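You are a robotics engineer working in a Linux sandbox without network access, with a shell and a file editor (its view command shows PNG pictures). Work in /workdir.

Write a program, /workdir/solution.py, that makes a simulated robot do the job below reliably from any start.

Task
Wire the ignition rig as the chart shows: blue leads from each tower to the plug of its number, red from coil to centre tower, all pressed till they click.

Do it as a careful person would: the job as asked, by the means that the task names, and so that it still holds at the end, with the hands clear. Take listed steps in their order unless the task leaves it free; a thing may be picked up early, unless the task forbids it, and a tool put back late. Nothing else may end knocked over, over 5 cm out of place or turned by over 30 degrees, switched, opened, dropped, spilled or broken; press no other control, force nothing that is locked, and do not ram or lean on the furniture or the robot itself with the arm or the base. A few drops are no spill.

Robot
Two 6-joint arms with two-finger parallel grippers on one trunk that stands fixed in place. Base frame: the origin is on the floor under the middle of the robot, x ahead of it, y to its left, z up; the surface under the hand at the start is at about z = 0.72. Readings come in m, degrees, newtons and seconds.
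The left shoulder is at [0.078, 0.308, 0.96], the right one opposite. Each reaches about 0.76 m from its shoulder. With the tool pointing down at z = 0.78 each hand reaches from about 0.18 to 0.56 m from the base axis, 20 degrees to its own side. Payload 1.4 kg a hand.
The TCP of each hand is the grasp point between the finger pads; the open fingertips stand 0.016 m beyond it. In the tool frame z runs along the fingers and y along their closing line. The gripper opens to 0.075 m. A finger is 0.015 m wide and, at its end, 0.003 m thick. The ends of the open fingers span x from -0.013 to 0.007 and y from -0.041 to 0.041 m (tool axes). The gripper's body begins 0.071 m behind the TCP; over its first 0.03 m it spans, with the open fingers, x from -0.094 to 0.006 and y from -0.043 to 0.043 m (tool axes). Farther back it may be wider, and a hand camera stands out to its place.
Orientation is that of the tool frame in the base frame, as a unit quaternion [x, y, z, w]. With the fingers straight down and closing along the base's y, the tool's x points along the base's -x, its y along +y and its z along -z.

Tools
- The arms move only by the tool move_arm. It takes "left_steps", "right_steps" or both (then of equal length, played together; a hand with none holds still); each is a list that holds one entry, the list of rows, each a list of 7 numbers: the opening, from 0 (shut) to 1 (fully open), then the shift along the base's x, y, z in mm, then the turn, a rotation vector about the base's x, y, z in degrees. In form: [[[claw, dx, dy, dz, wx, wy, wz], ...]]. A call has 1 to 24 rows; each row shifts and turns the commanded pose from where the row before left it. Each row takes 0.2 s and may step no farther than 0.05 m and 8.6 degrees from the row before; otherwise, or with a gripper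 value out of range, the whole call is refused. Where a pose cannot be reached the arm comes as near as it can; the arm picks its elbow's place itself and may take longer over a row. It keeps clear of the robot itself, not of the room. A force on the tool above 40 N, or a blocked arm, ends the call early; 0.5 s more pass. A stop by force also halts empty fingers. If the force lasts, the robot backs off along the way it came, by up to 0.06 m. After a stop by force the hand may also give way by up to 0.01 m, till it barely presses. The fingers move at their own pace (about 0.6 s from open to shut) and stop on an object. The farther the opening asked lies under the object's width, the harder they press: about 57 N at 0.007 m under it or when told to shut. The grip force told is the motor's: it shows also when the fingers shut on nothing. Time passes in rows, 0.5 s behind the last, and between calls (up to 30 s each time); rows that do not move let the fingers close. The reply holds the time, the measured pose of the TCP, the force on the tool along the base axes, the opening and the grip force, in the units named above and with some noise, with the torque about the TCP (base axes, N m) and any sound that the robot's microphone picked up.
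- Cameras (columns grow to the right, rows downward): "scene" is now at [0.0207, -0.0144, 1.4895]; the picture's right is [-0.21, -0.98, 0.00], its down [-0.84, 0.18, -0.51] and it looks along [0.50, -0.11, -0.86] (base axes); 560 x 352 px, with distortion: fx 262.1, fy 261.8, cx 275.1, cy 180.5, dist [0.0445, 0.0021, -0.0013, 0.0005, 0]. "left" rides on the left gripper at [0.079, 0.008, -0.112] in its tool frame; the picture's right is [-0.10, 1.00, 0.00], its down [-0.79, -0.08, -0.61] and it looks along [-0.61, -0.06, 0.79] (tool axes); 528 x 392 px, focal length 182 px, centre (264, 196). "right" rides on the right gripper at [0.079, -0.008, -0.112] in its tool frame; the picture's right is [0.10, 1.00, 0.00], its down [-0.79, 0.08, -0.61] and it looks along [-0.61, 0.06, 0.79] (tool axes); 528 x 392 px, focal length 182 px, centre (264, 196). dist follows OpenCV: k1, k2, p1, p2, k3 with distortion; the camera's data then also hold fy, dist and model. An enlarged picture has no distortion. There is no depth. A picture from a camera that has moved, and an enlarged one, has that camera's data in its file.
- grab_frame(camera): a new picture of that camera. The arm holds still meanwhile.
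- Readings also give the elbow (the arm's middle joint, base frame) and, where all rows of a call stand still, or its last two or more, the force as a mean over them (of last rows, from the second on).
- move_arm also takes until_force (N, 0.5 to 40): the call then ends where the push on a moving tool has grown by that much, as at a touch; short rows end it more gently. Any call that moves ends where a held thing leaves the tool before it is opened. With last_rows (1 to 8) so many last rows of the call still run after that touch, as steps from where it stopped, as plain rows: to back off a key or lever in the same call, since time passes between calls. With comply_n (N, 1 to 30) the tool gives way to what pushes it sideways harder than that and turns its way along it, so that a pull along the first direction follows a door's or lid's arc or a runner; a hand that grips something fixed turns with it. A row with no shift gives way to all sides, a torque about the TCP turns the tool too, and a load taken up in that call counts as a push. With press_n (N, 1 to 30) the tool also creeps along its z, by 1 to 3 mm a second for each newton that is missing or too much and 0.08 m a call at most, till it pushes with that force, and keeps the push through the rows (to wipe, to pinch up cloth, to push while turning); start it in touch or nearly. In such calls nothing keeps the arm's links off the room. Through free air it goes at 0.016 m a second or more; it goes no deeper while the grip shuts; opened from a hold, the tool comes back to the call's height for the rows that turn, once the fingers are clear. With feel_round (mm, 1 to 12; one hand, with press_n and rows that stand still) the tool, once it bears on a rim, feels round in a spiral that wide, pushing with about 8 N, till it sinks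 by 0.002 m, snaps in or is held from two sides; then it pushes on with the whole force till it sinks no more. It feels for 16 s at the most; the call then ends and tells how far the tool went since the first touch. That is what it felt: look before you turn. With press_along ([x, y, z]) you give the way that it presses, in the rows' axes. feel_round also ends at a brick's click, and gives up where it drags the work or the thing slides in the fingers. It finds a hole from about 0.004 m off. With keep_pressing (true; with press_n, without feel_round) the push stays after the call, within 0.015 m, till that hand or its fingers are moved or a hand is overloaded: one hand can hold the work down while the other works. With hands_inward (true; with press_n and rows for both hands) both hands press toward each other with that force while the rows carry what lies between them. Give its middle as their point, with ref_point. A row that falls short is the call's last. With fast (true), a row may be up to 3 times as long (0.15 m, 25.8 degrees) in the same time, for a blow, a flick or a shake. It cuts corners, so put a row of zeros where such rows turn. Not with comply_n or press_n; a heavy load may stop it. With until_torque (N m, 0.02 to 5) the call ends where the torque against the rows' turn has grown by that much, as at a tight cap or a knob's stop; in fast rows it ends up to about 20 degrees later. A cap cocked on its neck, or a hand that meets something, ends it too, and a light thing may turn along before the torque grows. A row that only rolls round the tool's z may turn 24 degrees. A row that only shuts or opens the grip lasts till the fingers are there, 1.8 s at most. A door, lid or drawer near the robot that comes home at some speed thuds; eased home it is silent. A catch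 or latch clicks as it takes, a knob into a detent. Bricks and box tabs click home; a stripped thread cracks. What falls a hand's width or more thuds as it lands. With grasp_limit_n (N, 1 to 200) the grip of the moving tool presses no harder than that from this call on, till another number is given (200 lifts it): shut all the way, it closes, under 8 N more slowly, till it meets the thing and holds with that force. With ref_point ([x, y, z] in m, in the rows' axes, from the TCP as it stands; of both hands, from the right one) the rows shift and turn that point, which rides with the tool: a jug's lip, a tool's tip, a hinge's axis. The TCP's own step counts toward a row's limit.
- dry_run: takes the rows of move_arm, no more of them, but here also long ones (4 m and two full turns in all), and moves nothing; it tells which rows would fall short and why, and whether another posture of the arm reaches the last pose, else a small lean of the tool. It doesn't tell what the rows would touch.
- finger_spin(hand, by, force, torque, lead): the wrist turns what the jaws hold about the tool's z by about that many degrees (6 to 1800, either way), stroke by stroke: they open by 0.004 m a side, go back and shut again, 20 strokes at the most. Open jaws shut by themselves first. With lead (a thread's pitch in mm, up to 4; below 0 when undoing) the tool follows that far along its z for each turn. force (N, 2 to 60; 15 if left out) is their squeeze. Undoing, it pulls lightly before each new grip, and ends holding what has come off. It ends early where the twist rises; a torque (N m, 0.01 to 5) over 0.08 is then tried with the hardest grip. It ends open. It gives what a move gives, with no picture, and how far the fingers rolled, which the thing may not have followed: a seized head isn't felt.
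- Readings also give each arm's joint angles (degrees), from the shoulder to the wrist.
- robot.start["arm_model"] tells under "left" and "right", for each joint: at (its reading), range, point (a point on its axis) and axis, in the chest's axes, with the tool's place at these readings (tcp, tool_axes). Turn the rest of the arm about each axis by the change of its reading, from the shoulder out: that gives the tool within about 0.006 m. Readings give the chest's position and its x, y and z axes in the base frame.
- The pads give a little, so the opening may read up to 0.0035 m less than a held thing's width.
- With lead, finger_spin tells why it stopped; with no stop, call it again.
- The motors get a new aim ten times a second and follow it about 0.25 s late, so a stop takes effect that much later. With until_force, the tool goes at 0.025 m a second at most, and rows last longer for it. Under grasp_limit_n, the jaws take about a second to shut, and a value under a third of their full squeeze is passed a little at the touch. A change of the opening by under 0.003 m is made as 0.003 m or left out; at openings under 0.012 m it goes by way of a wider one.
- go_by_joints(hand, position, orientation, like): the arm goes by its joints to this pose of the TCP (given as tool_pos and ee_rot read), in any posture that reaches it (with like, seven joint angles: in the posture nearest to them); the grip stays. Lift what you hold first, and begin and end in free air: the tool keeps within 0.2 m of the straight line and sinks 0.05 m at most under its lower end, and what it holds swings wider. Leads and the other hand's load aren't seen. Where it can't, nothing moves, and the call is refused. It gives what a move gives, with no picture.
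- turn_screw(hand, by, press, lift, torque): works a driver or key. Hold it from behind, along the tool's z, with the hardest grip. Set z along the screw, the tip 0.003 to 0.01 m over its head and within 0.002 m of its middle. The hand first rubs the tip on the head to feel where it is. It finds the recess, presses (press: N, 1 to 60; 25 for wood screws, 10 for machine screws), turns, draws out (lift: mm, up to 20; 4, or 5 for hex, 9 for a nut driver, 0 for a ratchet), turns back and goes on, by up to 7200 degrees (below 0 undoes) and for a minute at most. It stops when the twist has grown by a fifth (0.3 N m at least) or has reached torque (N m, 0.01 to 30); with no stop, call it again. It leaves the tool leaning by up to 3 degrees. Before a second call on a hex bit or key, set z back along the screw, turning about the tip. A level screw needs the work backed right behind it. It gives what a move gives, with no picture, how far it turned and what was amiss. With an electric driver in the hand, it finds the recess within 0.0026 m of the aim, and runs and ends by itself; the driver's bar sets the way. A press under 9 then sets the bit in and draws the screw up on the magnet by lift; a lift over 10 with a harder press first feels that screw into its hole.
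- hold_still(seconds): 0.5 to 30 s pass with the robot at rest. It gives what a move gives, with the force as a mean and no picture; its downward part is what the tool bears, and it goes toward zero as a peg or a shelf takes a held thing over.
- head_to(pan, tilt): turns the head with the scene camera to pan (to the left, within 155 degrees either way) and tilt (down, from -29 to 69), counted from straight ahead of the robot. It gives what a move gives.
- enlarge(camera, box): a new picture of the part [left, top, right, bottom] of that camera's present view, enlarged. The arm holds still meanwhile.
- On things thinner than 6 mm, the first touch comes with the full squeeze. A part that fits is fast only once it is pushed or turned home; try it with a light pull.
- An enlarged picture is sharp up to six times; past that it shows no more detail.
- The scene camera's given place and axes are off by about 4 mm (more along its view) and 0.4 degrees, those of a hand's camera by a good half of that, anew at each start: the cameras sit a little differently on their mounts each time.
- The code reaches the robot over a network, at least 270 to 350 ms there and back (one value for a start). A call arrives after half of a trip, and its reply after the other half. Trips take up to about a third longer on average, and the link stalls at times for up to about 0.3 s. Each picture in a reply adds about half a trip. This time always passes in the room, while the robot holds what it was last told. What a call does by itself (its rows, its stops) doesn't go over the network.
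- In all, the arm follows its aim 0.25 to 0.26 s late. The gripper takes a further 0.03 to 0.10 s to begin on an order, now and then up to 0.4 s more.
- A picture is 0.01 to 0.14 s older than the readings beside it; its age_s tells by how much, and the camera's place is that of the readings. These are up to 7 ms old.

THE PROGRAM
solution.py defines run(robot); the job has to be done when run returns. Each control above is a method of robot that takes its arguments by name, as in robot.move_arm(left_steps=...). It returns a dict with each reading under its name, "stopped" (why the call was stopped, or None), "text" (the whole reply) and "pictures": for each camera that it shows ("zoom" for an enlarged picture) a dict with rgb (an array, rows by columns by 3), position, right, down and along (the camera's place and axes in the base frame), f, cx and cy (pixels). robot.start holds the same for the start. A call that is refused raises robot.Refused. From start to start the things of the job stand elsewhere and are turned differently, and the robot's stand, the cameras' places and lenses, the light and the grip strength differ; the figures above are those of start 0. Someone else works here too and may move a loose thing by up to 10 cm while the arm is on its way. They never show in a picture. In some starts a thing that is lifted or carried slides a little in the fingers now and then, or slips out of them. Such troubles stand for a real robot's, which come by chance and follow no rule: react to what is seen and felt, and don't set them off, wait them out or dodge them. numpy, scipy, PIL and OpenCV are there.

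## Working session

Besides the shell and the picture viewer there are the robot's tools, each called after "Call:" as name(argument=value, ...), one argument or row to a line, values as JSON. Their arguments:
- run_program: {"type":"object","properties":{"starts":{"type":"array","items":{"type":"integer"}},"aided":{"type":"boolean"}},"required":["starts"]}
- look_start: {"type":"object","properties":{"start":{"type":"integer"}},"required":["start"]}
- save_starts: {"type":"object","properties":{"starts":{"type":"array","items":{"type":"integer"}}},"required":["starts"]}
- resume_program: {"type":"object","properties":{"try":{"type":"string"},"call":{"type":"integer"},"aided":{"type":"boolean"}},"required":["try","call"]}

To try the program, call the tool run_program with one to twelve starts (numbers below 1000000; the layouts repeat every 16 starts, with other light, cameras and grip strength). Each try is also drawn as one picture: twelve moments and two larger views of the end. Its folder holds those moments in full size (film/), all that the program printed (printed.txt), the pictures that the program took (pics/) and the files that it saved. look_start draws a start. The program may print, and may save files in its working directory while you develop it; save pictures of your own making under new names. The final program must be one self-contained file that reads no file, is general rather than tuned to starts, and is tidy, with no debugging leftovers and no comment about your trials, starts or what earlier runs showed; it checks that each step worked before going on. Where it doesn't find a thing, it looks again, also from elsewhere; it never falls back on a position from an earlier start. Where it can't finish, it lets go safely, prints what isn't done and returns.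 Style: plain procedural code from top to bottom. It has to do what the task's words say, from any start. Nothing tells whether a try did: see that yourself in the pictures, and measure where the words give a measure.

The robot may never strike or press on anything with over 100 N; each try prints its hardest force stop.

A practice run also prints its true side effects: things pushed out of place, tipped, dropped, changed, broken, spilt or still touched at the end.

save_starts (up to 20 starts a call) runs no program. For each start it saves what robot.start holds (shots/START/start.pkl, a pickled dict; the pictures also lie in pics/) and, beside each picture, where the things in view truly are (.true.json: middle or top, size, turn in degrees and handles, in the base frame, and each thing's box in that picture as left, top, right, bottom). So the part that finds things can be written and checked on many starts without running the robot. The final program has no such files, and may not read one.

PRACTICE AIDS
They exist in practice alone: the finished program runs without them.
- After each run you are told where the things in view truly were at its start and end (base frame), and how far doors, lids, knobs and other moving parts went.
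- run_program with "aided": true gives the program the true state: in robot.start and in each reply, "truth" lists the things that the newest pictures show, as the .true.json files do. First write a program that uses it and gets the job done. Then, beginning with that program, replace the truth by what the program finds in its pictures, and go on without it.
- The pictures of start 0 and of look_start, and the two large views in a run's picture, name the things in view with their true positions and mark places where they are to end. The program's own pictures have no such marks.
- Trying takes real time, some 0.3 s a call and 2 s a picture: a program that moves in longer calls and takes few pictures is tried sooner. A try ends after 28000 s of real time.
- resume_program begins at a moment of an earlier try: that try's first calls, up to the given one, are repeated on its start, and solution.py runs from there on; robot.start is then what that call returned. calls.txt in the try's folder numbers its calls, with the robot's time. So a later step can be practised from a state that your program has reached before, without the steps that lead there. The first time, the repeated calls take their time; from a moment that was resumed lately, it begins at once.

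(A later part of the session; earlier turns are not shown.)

View /workdir/v/a.png

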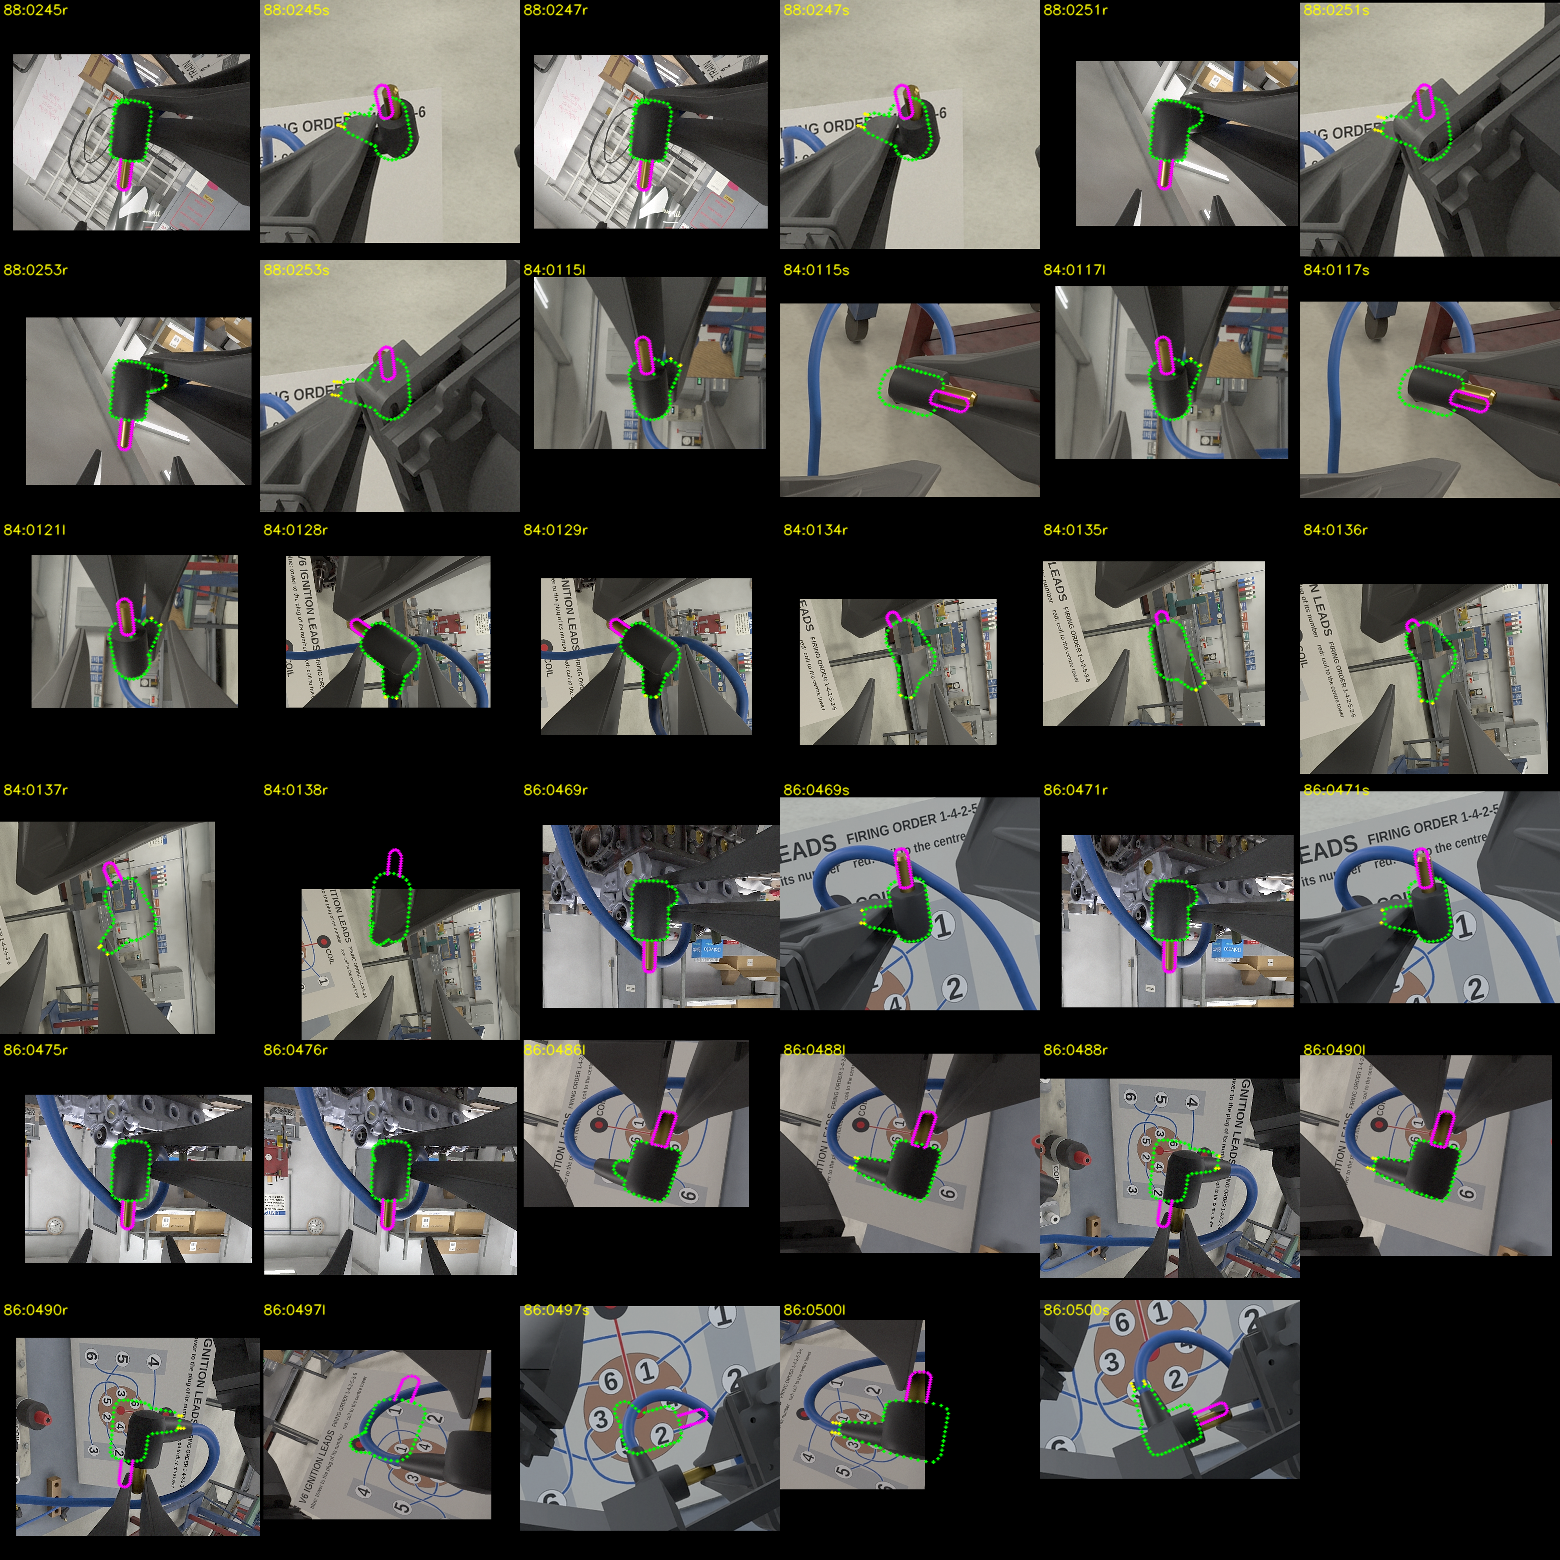

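```bash
cd /workdir && ls && wc -l src/*.py | tail -40 && df -h . | tail -1 && cat mk.sh && cat chk.py
```

```text
ba0.py
ba1.pkl
ba1.py
ba2.pkl
ba2.py
ba3.py
ba4.py
chk.py
col0.py
dev.py
ed.py
ed32.py
ed32b.py
ed33.py
ed34.py
ed35.py
ed36.py
ed37.py
ed38.py
ed39.py
ed40.py
ed41.py
ed42.py
ed43.py
edit1.py
edit2.py
edit3.py
edit4.py
edit5.py
edit6.py
edit7.py
edit8.py
lg.sh
lg2.sh
lg3.sh
lg4.sh
lib.py
mk.sh
mont.py
ortho.py
pics
rig0.npy
runs
shots
solution.py
solution_033.py
src
src_020
src_023
src_026
src_029
src_030
src_031
src_032
src_033
src_034
src_035
src_036
src_038
src_039
src_040
start0
t1.py
t10.py
t100.py
t101.py
t102.py
t103.py
t104.py
t105.py
t106.py
t107.py
t108.py
t109.py
t11.py
t110.py
t111.py
t112.py
t113.py
t114.py
t115.py
t116.py
t12.py
t120.py
t121.py
t122.py
t123.py
t124.py
t125.py
t126.py
t127.py
t128.py
t129.py
t13.py
t130.py
t131.py
t132.py
t133.py
t134.py
t135.py
t136.py
t137.py
t138.py
t139.py
t14.py
t15.py
t16.py
t17.py
t18.py
t19.py
t2.py
t20.py
t21.py
t22.py
t23.py
t24.py
t25.py
t26.py
t27.py
t28.py
t29.py
t3.py
t30.py
t31.py
t32.py
t33.py
t34.py
t35.py
t36.py
t37.py
t38.py
t39.py
t4.py
t40.py
t41.py
t42.py
t43.py
t44.py
t45.py
t46.py
t47.py
t48.py
t49.py
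t49_0136.pkl
t49_2457.pkl
t49a.txt
t49b.txt
t5.py
t50.py
t51.py
t52.py
t53.py
t54.py
t55.py
t56.py
t57.py
t58.py
t59.py
t6.pkl
t6.py
t60.py
t61.py
t62.py
t63.py
t64.py
t65.py
t65a.txt
t65b.txt
t66.py
t67.py
t68.py
t69.py
t7.py
t70.py
t71.py
t72.py
t73.py
t74.py
t75.py
t76.py
t77.py
t78.py
t79.py
t8.py
t80.py
t81.py
t82.py
t83.py
t84.py
t85.pkl
t85.py
t86.py
t87.py
t88.py
t89.pkl
t89.py
t9.py
t90.pkl
t90.py
t91.py
t92.py
t93.py
t94.py
t95.py
t96.py
t97.py
t98.py
t99.py
tip0.py
tm.py
v
    80 src/base.py
    67 src/dev_tail.py
    15 src/e1.py
    19 src/e10.py
    33 src/e11.py
    11 src/e12.py
    21 src/e13.py
     2 src/e14.py
    28 src/e15.py
    22 src/e16.py
    82 src/e17.py
    18 src/e18.py
     7 src/e19.py
    31 src/e2.py
    12 src/e20.py
    13 src/e21.py
    20 src/e22.py
    22 src/e3.py
    35 src/e4.py
    33 src/e5.py
    15 src/e6.py
    22 src/e7.py
    51 src/e8.py
    39 src/e9.py
   291 src/p1_head.py
   304 src/p2_cam.py
   280 src/p3_move.py
   241 src/p4_see.py
   230 src/p5_trace.py
   219 src/p6_pick.py
   150 src/p7_plan.py
   515 src/p8_air.py
   342 src/p9_seat.py
   132 src/p9_swing.py
   159 src/p9_tail.py
   218 src/p9_wire.py
  3779 total
/dev/vda        252G   34G   48G  42% /
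#!/bin/bash
cd /workdir; cat "$@" > solution.py
import ast,builtins,sys
src=open('/workdir/solution.py').read(); t=ast.parse(src)
g=set(dir(builtins))
for n in ast.walk(t):
    if isinstance(n,(ast.FunctionDef,ast.ClassDef)): g.add(n.name)
for n in t.body:
    for m in ast.walk(n) if not isinstance(n,ast.FunctionDef) else []:
        if isinstance(m,ast.Name) and isinstance(m.ctx,ast.Store): g.add(m.id)
        if isinstance(m,ast.alias): g.add((m.asname or m.name).split('.')[0])
used=set()
for f in [n for n in t.body if isinstance(n,ast.FunctionDef)]:
    loc={m.id for m in ast.walk(f) if isinstance(m,ast.Name) and isinstance(m.ctx,ast.Store)}|{m.arg for m in ast.walk(f) if isinstance(m,ast.arg)}|{(m.asname or m.name) for m in ast.walk(f) if isinstance(m,ast.alias)}|{m.name for m in ast.walk(f) if isinstance(m,ast.ExceptHandler)}
    loads={m.id for m in ast.walk(f) if isinstance(m,ast.Name) and isinstance(m.ctx,ast.Load)}
    for x in loads-loc-g: print('undefined',x,'in',f.name)
    for x in {m.id for m in ast.walk(f) if isinstance(m,ast.Name) and isinstance(m.ctx,ast.Store)}-loads-{'_'}: print('unused local',x,'in',f.name)
used={m.id for m in ast.walk(t) if isinstance(m,ast.Name) and isinstance(m.ctx,ast.Load)}
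print('unused globals',sorted(g-set(dir(builtins))-used))
at=lambda c:{m.attr for m in ast.walk(t) if isinstance(m,ast.Attribute) and isinstance(m.value,ast.Name) and m.value.id=='S' and isinstance(m.ctx,c)}
print('S unset',at(ast.Load)-at(ast.Store),'S unread',at(ast.Store)-at(ast.Load))
```

```bash
cd /workdir && cat src/p8_air.py
```

```text
# ---------------------------------------------------------------- taking the boots of a hanging lead

TAKE_OPENING = 0.04
PINCH_OPENING = 0.03
STAND_OFF = 0.07
HANG = CABLE_LENGTH + 0.02


def hang_line(holder, q):
    """Top and bottom of the space in which a lead may hang from a hand."""
    top = forward(holder, q)[..., :3, 3]
    return top, top - HANG * UP


def hanging(holder):
    """The gaps that a lead hanging from a hand needs on a way."""
    def gaps(q):
        top, bottom = hang_line(holder, q[holder])
        return (np.minimum(bench_distance(bottom), trunk_distance(bottom)) - 0.04,
                sight_gap(top - 0.03 * UP, bottom, *body_balls(holder, q[holder])) - 0.075,
                sight_gap(top, bottom, *arm_balls(OTHER[holder], q[OTHER[holder]], FULL_OPENING)) - 0.09)
    return gaps


def well_inside(points):
    """The nearest places that are far enough from the table's edges and the chart for a lead to fall there."""
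    return carry(rig_pose(), np.clip(to_rig(points), [0.0, -0.17, 0], [0.11, 0.25, 9]))


def off_table(points):
    return norm(points - well_inside(points))


def hoist(hand):
    """Draw a held lead up until it hangs free. Gives False, and puts it back, where it is caught on something."""
    rest(OTHER[hand])
    mishaps, start = S.pops + S.stops, tool(hand)[:3, 3]
    care = {"until_force": min(20 + 6 * len(S.missed), 39)} if S.plugged or on_rig(start) else {}
    draw_to(hand, well_inside(np.r_[start[:2], 1.1]), 0.07, **care)
    if S.pops + S.stops == mishaps:
        return True
    S.missed.append(start)
    retrace()
    return False


def holding_cost(hand, T, q):
    """How poor a place and posture are for holding a lead up."""
    return 10 * off_table(T[:, :3, 3]) + 15 * np.maximum(0.2 - np.minimum(joint_room(hand, q), np.nan_to_num(q[:, 2]) - 0.35), 0)


def holding_places(hand, count, y, spread):
    """Random places between the arms at which to hold a lead up, some of them high, and what their height costs."""
    higher = 0.22 * S.random.random(count) ** 2.5
    places = [0.43, y, 1.24 if hand in S.held else 1.19] + S.random.normal(size=(count, 3)) * spread + np.outer(higher, UP)
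    return places, 3 * higher


def holding_poses(hand, count):
    """Random poses in which a hand holds a lead up between the arms and leaves room for the other hand."""
    s = SIDE[hand]
    yaw, pitch = s * S.random.uniform(-1.7, 0.2, count), S.random.uniform(-0.2, 1.0, count)
    R = turn(2, yaw) @ turn(1, np.pi / 2 + pitch) @ turn(2, S.random.uniform(-2.0, 2.0, count))
    places, cost = holding_places(hand, count, 0.03 * s, [0.05, 0.06, 0.02])
    T = pose(R, places)
    q = joints_for(hand, T)
    cost = cost + holding_cost(hand, T, q) + 12 * np.maximum((1.27 if hand in S.held else 1.2) - T[:, 2, 3], 0)
    if hand in S.held:  # a cable that leaves the tail upward may fall across the gripper
        cost = cost + 4 * np.maximum(-(T @ S.held[hand])[:, 2, 0] - 0.2, 0) + 2 * np.maximum(0.25 - pitch, 0)
    else:
        cost = cost + 3 * np.maximum(np.abs(R[:, 2, 0]) - 0.15, 0) + 0.5 * np.abs(yaw + 1.1 * s) + np.abs(pitch - 0.35)
    return T[cost < 3], q[cost < 3], cost[cost < 3]


def carry_to(hand, q, needs):
    """Bring a hand with its lead to the joint angles q; the free hand first makes room if it has to."""
    if arms_gap(hand, q, 0.01, joints(OTHER[hand]), opening(OTHER[hand])) < 0.04:
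        say('make room')
        travel({OTHER[hand]: S.rest[OTHER[hand]]}, extra=hanging(hand))
    return travel({hand: q}, 0.12, needs)


def present(hand, lower_side=None):
    """Hold a lead up, with the given direction of the tool pointing down as far as it can, or else in any new way."""
    T, q, cost = holding_poses(hand, 6000)
    cost = cost + 40 * np.maximum(0.06 - arms_gap(hand, q, 0.01, joints(OTHER[hand]), opening(OTHER[hand])), 0)
    if lower_side is None:
        cost = cost + 1.5 * np.cos(norm(rotvec(T[:, :3, :3] @ tool(hand)[:3, :3].T))) + 0.5 * S.random.normal(size=6) @ q.T
    else:
        cost = cost + 2 * T[:, 2, :3] @ lower_side + 0.5 * np.abs(q[:, 4] - np.pi / 2)
    return len(q) and carry_to(hand, q[cost.argmin()], hanging(hand))


def views_of_lead(holder, middle):
    """Pictures of a hanging lead from the free hand's camera, at places far apart, and from the scene camera."""
    hand = OTHER[holder]
    S.claw[hand] = FULL_OPENING
    ends = middle + 0.13 * np.vstack([np.eye(3), -np.eye(3)])
    usual = viewing_poses(hand, middle, 0.34, 0.44, (-0.3, 0.5), 14000)
    options = np.vstack([usual, viewing_poses(hand, middle, 0.27, 0.44, (-0.5, 0.75), 25000)])
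    room = sight_gap(middle + 0.05 * UP, middle - 0.15 * UP, *arm_balls(hand, options, FULL_OPENING))
    eyes = (forward(hand, options) @ mount(hand))[:, :3, 3]
    cost = (0.4 * (sight_gap(eyes, middle, *arm_balls(holder, joints(holder), 0.01)) < 0.03) + 0.12 * (np.arange(len(options)) >= len(usual))
            + 3 * np.maximum(0.34 - norm(eyes - middle), 0) + 4 * np.maximum(0.15 - room, 0) + 9 * (room < 0.11))
    sides = unit(eyes - middle)
    visited, views = [unit(camera_now("scene")[:3, 3] - middle)], []
    for _ in range(6 * bool(len(options))):
        novelty = np.min([norm(sides - side) for side in visited], 0).clip(max=0.8)
        k = (novelty - 0.1 * norm(options - joints(hand)) - cost - 9 * (novelty < 0.2)).argmax()
        if len(views) == 3 or novelty[k] < 0.2 or room[k] < 0.11:
            break
        visited.append(sides[k])
        if travel({hand: options[k]}, extra=hanging(holder)):
            views.append(look(hand, ends, 0.04))
    return views[::-1] + [look("scene", ends, 0.04)]


def own_length(views, colour, line, known):
    """How much of a line at least two pictures show as cable, apart from points that are known already."""
    seen = sum((sample(colours(view)[colour], project(view, line)) > 0.3)
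               & (norm(project(view, line)[:, None] - project(view, known)).min(1) > 0.008 * view.scale) for view in views)
    return STEP * np.sum(seen >= 2)


def attached(lines, points):
    """Those of the lines that touch the points or, by way of each other, hang on them."""
    joined = []
    for _ in range(3):
        known = cKDTree(np.vstack([points] + joined))
        joined = [line for line in lines if len(line) and known.query(line)[0].min() < 0.03]
    return joined


def air_around(top, lowest):
    """A test for points that are in the free air about a hand."""
    def around(points):
        near = (norm(points[..., :2] - top[:2]) < 0.22) & (points[..., 2] < top[2] + 0.12) & (points[..., 2] > lowest)
        near[near] = bench_distance(points[near]) > 0.025
        return near
    return around


def scan_lead(holder, colour, middle):
    """Look at the lead that hangs about a place. Gives its free boots, points all over it, and whether other leads hang on it."""
    top = tool(holder)[:3, 3]
    held = tool(holder) @ S.held[holder] if holder in S.held else None
    views, around = views_of_lead(holder, middle), air_around(top, 0.87)
    keep('air', views, holder, colour)
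    if len(views) < 3:
        return [], top[None], False

    def free(points):
        return around(points) & (True if held is None else norm(points - carry(held, PIN_MIDDLE)) > 0.025)

    boots = [boot for boot in find_boots(views, colour, free) if held is None or norm(boot.pose[:3, 3] - held[:3, 3]) > 0.035]
    lines = [boot.line[around(boot.line)] for boot in boots]
    lines += attached([line[around(line)] for line in trace_cables(views, colour, around)], np.vstack([top] + lines))
    lengths = [own_length(views, colour, line, np.vstack([top] + lines[:k])) for k, line in enumerate(lines)]
    lines = [line for k, line in enumerate(lines) if k < len(boots) or lengths[k] > 0.4 * STEP * len(line)]
    other_colour = "red" if colour == "blue" else "blue"
    tangled = (len(boots) > (2 if held is None else 1) or sum(sorted(lengths)[-2:]) > 1.5 * CABLE_LENGTH
               or any(len(boot.line) > 16 for boot in find_boots(views, other_colour, free)))
    if held is not None:
        tangled |= any(norm(boot.line - carry(held, TAIL_END)).min() + norm(np.diff(boot.line[::5], axis=0)).sum() > CABLE_LENGTH + 0.08
                       for boot in boots)
    say('scan', [(round(b.share, 2), 6 * len(b.line) - 6) for b in boots], [int(1000 * l) for l in lengths if l], 'tangled' * int(tangled))
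    pins = [carry(boot.pose, np.outer([-0.3, 0.3, 1], PIN_TIP)) for boot in boots]
    return [boot.pose for boot in boots], np.vstack([top] + lines + pins), tangled


def lead_gap(hand, q, points):
    """Gap between an arm with its fingers ready and points of a lead, for each of several cases."""
    centres, radii = arm_balls(hand, q, TAKE_OPENING)
    square = dot(centres, centres)[:, :, None] + dot(points, points)[:, None] - 2 * centres @ np.swapaxes(points, 1, 2)
    return (np.sqrt(np.maximum(square, 0)) - radii[:, None]).min((1, 2))


def hanging_twist(B):
    """The heading at which a cable would end up that leaves a boot's tail and bends straight down."""
    tail = -B[..., :3, 0]
    axis = np.cross(tail, -UP)
    pin = (rotation(unit(axis) * np.arccos(-tail[..., 2:].clip(-1, 1))) @ B[..., :3, 2:3])[..., 0]
    return np.arctan2(pin[..., 1], pin[..., 0])


def holder_moves(holder):
    """Ways to move the holding hand: joint angles, how the lead would move, the cost, and whether that is a guess."""
    T, count = tool(holder), 4000
    yaws = S.random.uniform(-2.2, 2.2, count)
    places, cost = holding_places(holder, count, 0.0, [0.06, 0.09, 0.03])
    level = pose(turn(2, yaws) @ T[:3, :3], places)
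    q = joints_for(holder, level)
    cost = cost + holding_cost(holder, level, q) + 0.1 * np.abs(yaws)
    usable = np.flatnonzero(cost < 3)[:550]
    tilted, tilted_q, tilted_cost = (part[:400] for part in holding_poses(holder, count))
    moves = tilted @ inverse(T)
    if holder in S.held:
        twist = hanging_twist(tilted @ S.held[holder]) - hanging_twist(T @ S.held[holder])
        root = carry(S.held[holder], [-0.07, 0, 0])
        moves = pose(turn(2, twist), carry(tilted, root)) @ pose(np.eye(3), -carry(T, root))
    return (np.vstack([q[usable], tilted_q]), np.vstack([level[usable] @ inverse(T), moves]),
            np.r_[cost[usable], 0.5 * tilted_cost + 1.6 + 1.5 * (1 - moves[:, 2, 2])],
            np.arange(len(usable) + len(moves)) >= len(usable))


def snag_costs(takes, points):
    """For each pose of the tool, how much of a lead lies where the fingers pass as they come in and shut."""
    x, y, z = np.moveaxis(carry(inverse(takes), points), -1, 0)
    within = np.minimum(0.021 - z, np.minimum(0.011 - x, x + 0.012 + 0.65 * (0.016 - z)))
    aside = 7 * np.clip((np.abs(y) - 0.005) / 0.008, 0, 1)
    threaded = 12 * np.clip(-(z + 0.004) / 0.008, 0, 1) * np.clip((x + 0.022) / 0.02, 0, 1)
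    return (np.clip(within / 0.006, 0, 1) * np.maximum(aside, threaded) * (np.abs(y) < TAKE_OPENING / 2 + 0.015)).max(1)


def cheapest(cost, count, jitter):
    """Indices of so many of the low costs, picked a little at random."""
    return np.unravel_index(np.argsort(cost + S.random.uniform(0, jitter, cost.shape), None)[:count], cost.shape)


def choose_take(holder, boots, points, grip_cost, guess_cost):
    """The cheapest way for the free hand to get one of the boots, with a move of the holding hand."""
    hand = OTHER[holder]
    q, moves, move_cost, guessed = holder_moves(holder)
    move_cost, best = move_cost + guess_cost * guessed, SimpleNamespace(cost=np.inf, guessed=False)
    for B in boots:
        takes = moves[:, None] @ B @ GRIPS
        near, far = joints_for(hand, takes), joints_for(hand, backed(takes, STAND_OFF))
        room = np.minimum(np.minimum(joint_room(hand, near), joint_room(hand, far) + 0.08), np.nan_to_num(near[..., 2]) - 0.4)
        behind = -carry(inverse(B @ GRIPS), points.mean(0))[:, 2]
        cost = (move_cost[:, None] + grip_cost + snag_costs(B @ GRIPS, points)
                + 30 * np.maximum(0.3 - room, 0) ** 2 + 99 * (room < 0.1)
                + 25 * np.maximum((0.97 if holder in S.held else 1.11) - takes[..., 2, 3], 0) + 10 * off_table(takes[..., :3, 3])
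                + (20 * np.maximum(behind - 0.02, 0) + 3 * np.maximum(takes[..., 2, 2] - 0.3, 0)) * (holder not in S.held))
        m, g = cheapest(cost, 1200, 3.0)
        cost, others = cost[m, g], carry(moves[m], points[norm(points - carry(B, GRIP_POINT)) > 0.035])
        for postures in np.nan_to_num([near[m, g], far[m, g]]):
            gap = np.minimum(arms_gap(hand, postures, TAKE_OPENING, q[m], 0.01), room_gaps(hand, postures, TAKE_OPENING).min(1))
            cost = cost + 60 * np.maximum(0.04 - gap, 0) + 99 * (gap < 0.018) + 100 * np.maximum(0.018 - lead_gap(hand, postures, others), 0)
        k = cost.argmin()
        if cost[k] < best.cost:
            best = SimpleNamespace(cost=cost[k], boot=B, index=g[k], guessed=guessed[m[k]],
                                   goals={holder: q[m[k]], hand: far[m[k], g[k]]})
    return best


def refit_boot(views, colour, start, spread, trust):
    """Fit a boot from a start and, if little of its outline is found, from starts rolled about its pin and its tail."""
    found, shares, _ = fit_boot(views, colour, start, spread, trust)
    if shares[0] < 0.7:
        for twist in ([0, 0, 0.6], [0, 0, -0.6], [0.35, 0, 0], [-0.35, 0, 0]):
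            other, other_shares, _ = fit_boot(views, colour, found @ pose(rotation(twist), np.zeros(3)), spread, trust)
            if other_shares.sum() > shares.sum() + 0.08:
                found, shares = other, other_shares
    return found, shares


def follow_boot(hand, colour, B, doubt):
    """Look at a hanging boot that should be near the pose B until it is found at rest. Gives its pose or None."""
    still = False
    for _ in range(5):
        views = boot_views(hand, B, 0.012 + 2 * doubt)
        spread = np.r_[[doubt] * 3, [0.06 + 10 * doubt] * 3]
        tries = S.random.normal(size=(4000, 6)) * spread
        start = likely_boots(views, colour, B @ pose(rotation(tries[:, 3:]), tries[:, :3]), 1)[0] if doubt > 0.004 else B
        found, shares = refit_boot(views, colour, start, np.minimum(spread, [0.003] * 3 + [0.15] * 3), 1.5 * spread)
        keep('hand', views, found); d = inverse(B) @ found
        say('   follow', shares.round(2), (d[:3, 3] * 1000).round(1), np.degrees(rotvec(d[:3, :3])).round())
        if shares.max() > 0.4 and shares[0] > 0.2:
            moved = norm(carry(found, GRIP_POINT) - carry(B, GRIP_POINT))
            if moved < 0.002 or (still and moved < 0.004):
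                return found
            B, doubt, still = found, np.clip(moved / 2, 0.003, 0.008), True
        else:
            doubt = min(1.5 * doubt, 0.015)
    return None


def holds_boot(hand):
    return 0.0072 < opening(hand) < 0.0135


def holds_firmly(hand):
    """Whether the fingers have a boot's tail, and not just its thin end, about which it would pivot."""
    return holds_boot(hand) and opening(hand) > 0.009


def measure_grip(hand, colour, doubt):
    """Find anew how the boot sits in the fingers. Gives whether the pictures showed it there."""
    views = boot_views(hand, tool(hand) @ S.held[hand], 0.012)
    spread = np.array([doubt, doubt, doubt, 0.2, 0.12, 0.08])
    found, shares, _ = fit_boot(views, colour, tool(hand) @ S.held[hand], spread, spread, GRIP_POINT)
    keep('hand', views, found); d = inverse(tool(hand) @ S.held[hand]) @ found
    say('   grip', hand, shares.round(2), ((carry(d, GRIP_POINT) - GRIP_POINT) * 1000).round(1), np.degrees(rotvec(d[:3, :3])).round())
    if shares[0] > 0.35:
        S.held[hand] = inverse(tool(hand)) @ found
    return shares[0] > 0.35


def let_go(hand, width, distance=0.05):
    """Open the fingers and draw them back."""
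    S.held.pop(hand, None)
    set_grip(hand, width)
    T = tool(hand)
    for way in (backed(T, distance), shifted(backed(T, distance / 2), distance / 2 * UP), backed(T, distance / 2)):
        if joint_room(hand, joints_for(hand, way)) > 0:
            return not glide({hand: way}, 0.08)
    return False


def close_in(hand, colour, B, grip, doubt):
    """Bring the fingers round a boot in the air, looking again on the way, and shut them. Gives the boot's pose or None."""
    for distance in (0.03, 0.0):
        B = follow_boot(hand, colour, B, doubt)
        if B is None or glide({hand: backed(B @ grip, distance)}, 0.06):
            return None
        settle(hand, backed(B @ grip, distance), tolerance=0.002 if distance else 0.001)
        doubt = 0.003
    set_grip(hand, 0.0)
    say('closed', opening(hand))
    return B


def shifted_grip(hand, grip):
    """The grip moved along the tail, away from the barrel or the cable that the fingers have shut on."""
    return shifted(grip, [-0.003, 0, 0]) if opening(hand) > 0.01 else backed(shifted(grip, [0.002, 0, 0]), -0.002)


def shut_again(hand, colour, B, grip):
    """Open the fingers that stand round a boot, look at it anew and shut them at the grip. Gives the boot's pose."""
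    set_grip(hand, PINCH_OPENING)
    found = follow_boot(hand, colour, B, 0.004)
    B = B if found is None else found
    say('   again', found is not None, ((B @ grip - tool(hand))[:3, 3] * 1000).round(1))
    glide({hand: B @ grip}, 0.04)
    settle(hand, B @ grip)
    set_grip(hand, 0.0)
    say('closed', opening(hand))
    return B


def shut_on_tail(hand, colour, B, grip):
    """Shut the fingers that stand round a boot's tail on it, up to three times. Gives the boot's pose."""
    for _ in range(3):
        B = shut_again(hand, colour, B, grip)
        if holds_firmly(hand):
            break
        grip = shifted_grip(hand, grip)
    return B


def confirm_grip(hand, colour, B, doubt):
    """Note a boot as held. Gives whether the opening and the pictures bear that out."""
    S.held[hand] = inverse(tool(hand)) @ B
    return holds_boot(hand) and measure_grip(hand, colour, doubt)


def hand_over(giver):
    """Bring the cable down in front of the hand that has its boot, so that it cannot fall across that hand, and let go of it."""
    taker, now, count = OTHER[giver], joints(giver), 1000
    T = tool(taker)
    span = max(norm(tool(giver)[:3, 3] - T[:3, 3]), 0.07)
    places = T[:3, 3] + min(span, 0.1) * unit(T[:3, 2] + S.random.normal(0, 0.6, (count, 3)))
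    q = reach_for(giver, now + S.random.normal(0, 0.3, (count, 6)) * [0, 0, 0, 1, 1, 1], places)
    top, bottom = hang_line(giver, q)
    gap = np.minimum(arms_gap(giver, q, TAKE_OPENING, joints(taker), 0.01), room_gaps(giver, q, TAKE_OPENING).min(1))
    cost = (25 * np.maximum(0.14 - sight_gap(top, bottom, *body_balls(taker, joints(taker))), 0) + 15 * np.maximum(top[:, 2] - T[2, 3], 0)
            + 25 * np.maximum(0.08 - sight_gap(top - 0.03 * UP, bottom, *body_balls(giver, q)), 0) + 0.7 * norm(q - now) + 100 * norm(top - places)
            + 100 * np.maximum(0.035 - gap, 0) + 20 * np.maximum(0.12 - np.minimum(joint_room(giver, q), q[:, 2] - 0.35), 0) + 10 * off_table(top))
    before = tool(giver)[:3, 3]
    ok = travel({giver: q[cost.argmin()]}, 0.08, lambda q: [3 * (span + 0.003 - norm(forward(giver, q[giver])[:, :3, 3] - T[:3, 3]))], 0.01)
    say('hand over', ok, 'cost %.1f' % cost.min(), carry(inverse(T), before).round(2), carry(inverse(T), tool(giver)[:3, 3]).round(2), (tool(giver) - T)[2, 3].round(2))
    rest_of_lead = carry(inverse(T), tool(giver)[:3, 3] - 0.05 * UP)
    let_go(giver, TAKE_OPENING, STAND_OFF)
    for most_lack in (0.005, 0.02):
        away = travel({giver: S.rest[giver]}, extra=hanging(taker), most_lack=most_lack)
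        if present(taker, unit(unit(rest_of_lead) - S.held[taker][:3, 0])) and away:
            break


def lies_in_the_way(names, held_lead):
    """Whether a loose cable lies between two sockets, where a lead would trap it. Its places are noted."""
    course = np.linspace(*map(socket_place, names), 12) - 0.02 * UP
    view = look("scene", course, 0.09)
    loose = []
    for colour in COLOURS:
        places, doubtful = unexplained_cable(view, colour, np.vstack([S.strands, held_lead]))
        loose.append(places[~doubtful | (cKDTree(S.seen_before).query(places)[0] > 0.018)])
    pixels = project(view, np.vstack(loose))
    apart = norm(pixels[:, None] - project(view, course)) / view.scale
    near = apart.min(1) < 0.04
    length = STEP * len(np.unique(np.floor(pixels[near] / view.scale / STEP), axis=0))
    keep('way', view, pixels, near); say('in the way', round(length, 3))
    S.in_the_way = course[apart.argmin(1)[near & (length > 0.09)]]
    return length > 0.09


def take_boot(holder, plan):
    """Get the free hand a boot of the lead that hangs from the holder. Gives what went wrong, or None."""
    hand = OTHER[holder]
    grip_cost, missed, drop = grip_costs(plan, hand), 0.0, 0.19 if holder in S.held else 0.08
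    for attempt in range(8):
        if not (holds_boot(holder) if holder in S.held else holds_cable(holder)):
            return "lost"
        root = carry(tool(holder) @ S.held[holder], [-0.07, 0, 0]) if holder in S.held else tool(holder)[:3, 3]
        boots, points, tangled = scan_lead(holder, plan.colour, root - drop * UP)
        if tangled:
            boots, points, tangled = scan_lead(holder, plan.colour, (points.min(0) + points.max(0)) / 2)
        drop = np.clip(0.72 * (points[0, 2] - points[:, 2].min()), 0.16 if holder in S.held else 0.07, 0.22)
        if tangled:
            S.tangles += 1
            return "tangled"
        if plan.clearings < 2 and len(open_jobs()) > 1 and lies_in_the_way(plan.names, points):
            plan.clearings += 1
            return "in the way"
        take = choose_take(holder, boots, points, grip_cost + missed, 0.7 * attempt)
        say('take cost %.1f' % take.cost, *([take.guessed, np.degrees([LEANS[take.index], TILTS[take.index]]).round()] if take.cost < 99 else []))
        if take.cost > 4.5 + 1.5 * take.guessed + (0.9 + 0.4 * take.guessed) * attempt + 2 * plan.given_up:
            present(holder)
            continue
        if take.guessed:
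            carry_to(holder, take.goals[holder], hanging(holder))
            continue
        B, carried = inverse(tool(holder)) @ take.boot, carry(inverse(tool(holder)), points)
        S.claw[hand] = TAKE_OPENING
        if not travel(take.goals, 0.12, lambda q: [lead_gap(hand, q[hand], carry(forward(holder, q[holder]), carried)) - 0.04]):
            continue
        wait(1.5)
        B = close_in(hand, plan.colour, tool(holder) @ B, GRIPS[take.index], 0.008)
        if B is not None and opening(hand) > 0.004 and not holds_firmly(hand):
            B = shut_on_tail(hand, plan.colour, B, shifted_grip(hand, GRIPS[take.index]))
        if B is not None and confirm_grip(hand, plan.colour, B, 0.002):
            say('plan cost %.1f' % heading_costs(plan).min())
            if holder not in S.held:
                hand_over(holder)
            return None
        missed = missed + 1.2 * np.exp(-((LEANS - LEANS[take.index]) / 0.35) ** 2)
        let_go(hand, TAKE_OPENING, STAND_OFF)
        retrace()
    plan.given_up += 1
    return "no grip"


def clings(hand):
    """Whether pictures from several sides show a cable on a hand that should be empty."""
    top = tool(hand)[:3, 3]
    views, around = views_of_lead(hand, top - 0.05 * UP), air_around(top, 0.98)
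    keep('cling', views, hand)
    lengths = [own_length(views, colour, line[around(line)], top[None]) for colour in COLOURS for line in trace_cables(views, colour, around)]
    say('clings', len(views), np.round(lengths, 2))
    return len(views) > 2 and max(lengths, default=0) > 0.07


def come_away(hand):
    """Let go of a lead for good. Before the hand rests, it is held up over the table and turned till nothing clings to it."""
    say('come away', hand)
    let_go(hand, FULL_OPENING if room_gaps(hand, joints(hand), FULL_OPENING).min() > 0.005 else TAKE_OPENING)
    S.claw[hand] = FULL_OPENING
    for lower_side in ([0, 0, 2], [2, 0, 1], None, None, [2, 0, 2], None):
        if tool(hand)[2, 3] > 1.15 or hoist(hand):
            present(hand, lower_side)
            if not clings(hand):
                break
    rest(OTHER[hand], hand)


def give_up(hand):
    """Let go of a boot; the other hand may still hold the lead."""
    if OTHER[hand] in S.held:
        let_go(hand, TAKE_OPENING, STAND_OFF)
    else:
        come_away(hand)


def over_cables(hand, q):
    """Gap between an arm and the space over the rig that plugged cables may fill."""
    centres, radii = arm_balls(hand, q, TAKE_OPENING)
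    x, y, z = np.moveaxis(to_rig(centres), -1, 0)
    return (box_distance(np.abs(x - 0.01) - 0.15, np.abs(y) - 0.15, z - (0.89 if S.plugged else 0.0)) - radii).min(-1)


def trailing_ways(hand, count):
    """Random ways to trail a lead out beside the rig, away from the table's edge: three postures, the place and the cost of each."""
    right = S.random.random(count) < 0.4
    y = np.where(right, S.random.uniform(-0.215, -0.195, count), S.random.uniform(0.215, 0.255, count))
    middle = carry(rig_pose(), np.c_[S.random.normal(0.06, 0.01, count), y, TABLE_Z + S.random.uniform(0.04, 0.08, count)])
    way = rig_pose()[:3, 0] + np.outer(0.15 * right, rig_pose()[:3, 1])
    T = frame(S.random.normal(0, 0.45, (count, 3)) - UP, S.random.normal(size=(count, 3)), middle)
    first, last = 0.08 - 0.12 * S.random.random((count, 1)) ** 3, -0.12 + 0.1 * S.random.random((count, 1)) ** 2
    q = np.array([joints_for(hand, shifted(T, along * way + height * UP))
                  for along, height in ((first, 0.27), (0.3 * first + 0.7 * last, 0.15), (last, 0.0))])
    shortened = np.abs(last[:, 0] + (0.12 if hand in S.held else 0.08)) + 0.08 - first[:, 0]
    cost = 1.5 * right + 10 * middle[:, 2] + 0.3 * norm(q[0] - joints(hand)) + 12 * shortened
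    if hand in S.held:  # the cable should leave the tail toward where it trails
        cost = cost + 1.2 * dot((T @ S.held[hand])[:, :3, 0], unit(way - 0.4 * UP))
    index = np.flatnonzero(np.minimum(joint_room(hand, q), np.nan_to_num(q[..., 2]) - 0.35).min(0) > 0.05)[:1500]
    return q[:, index], middle[index], cost[index]


def lay_down(hand):
    """Lay the hanging lead on the table, where the fewest cables are, and let go of it."""
    rest(OTHER[hand])
    (high, halfway, low), middle, cost = trailing_ways(hand, 30000)
    if len(cost):
        gap = np.min([room_gaps(hand, low, FULL_OPENING).min(1) + 0.008, strand_gap(hand, low, TAKE_OPENING), over_cables(hand, low) + 0.01], 0)
        apart = (to_rig(np.vstack([S.loose, S.strands]))[:, :2] - to_rig(middle)[:, None, :2]) / [0.15, 0.05]
        crowd = np.exp(-dot(apart, apart)).sum(1)
        cost = cost + 150 * np.maximum(0.03 - gap, 0) + 2 * crowd / (crowd.max() + 10)
        for k, most_lack in zip(np.argsort(cost)[::5], (0.006, 0.008, 0.012, 0.02)):
            say('lay down', hand, to_rig(middle[k]).round(2), crowd[k].round(), crowd.max().round(), gap[k].round(3), len(cost))
            draw_to(hand, np.r_[forward(hand, high[k])[:2, 3], tool(hand)[2, 3]], 0.1)
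            if travel({hand: high[k]}, 0.1, lambda q: ()) and all(travel({hand: q[k]}, 0.07, lambda q: (), most_lack) for q in (halfway, low)):
                break
    come_away(hand)
```

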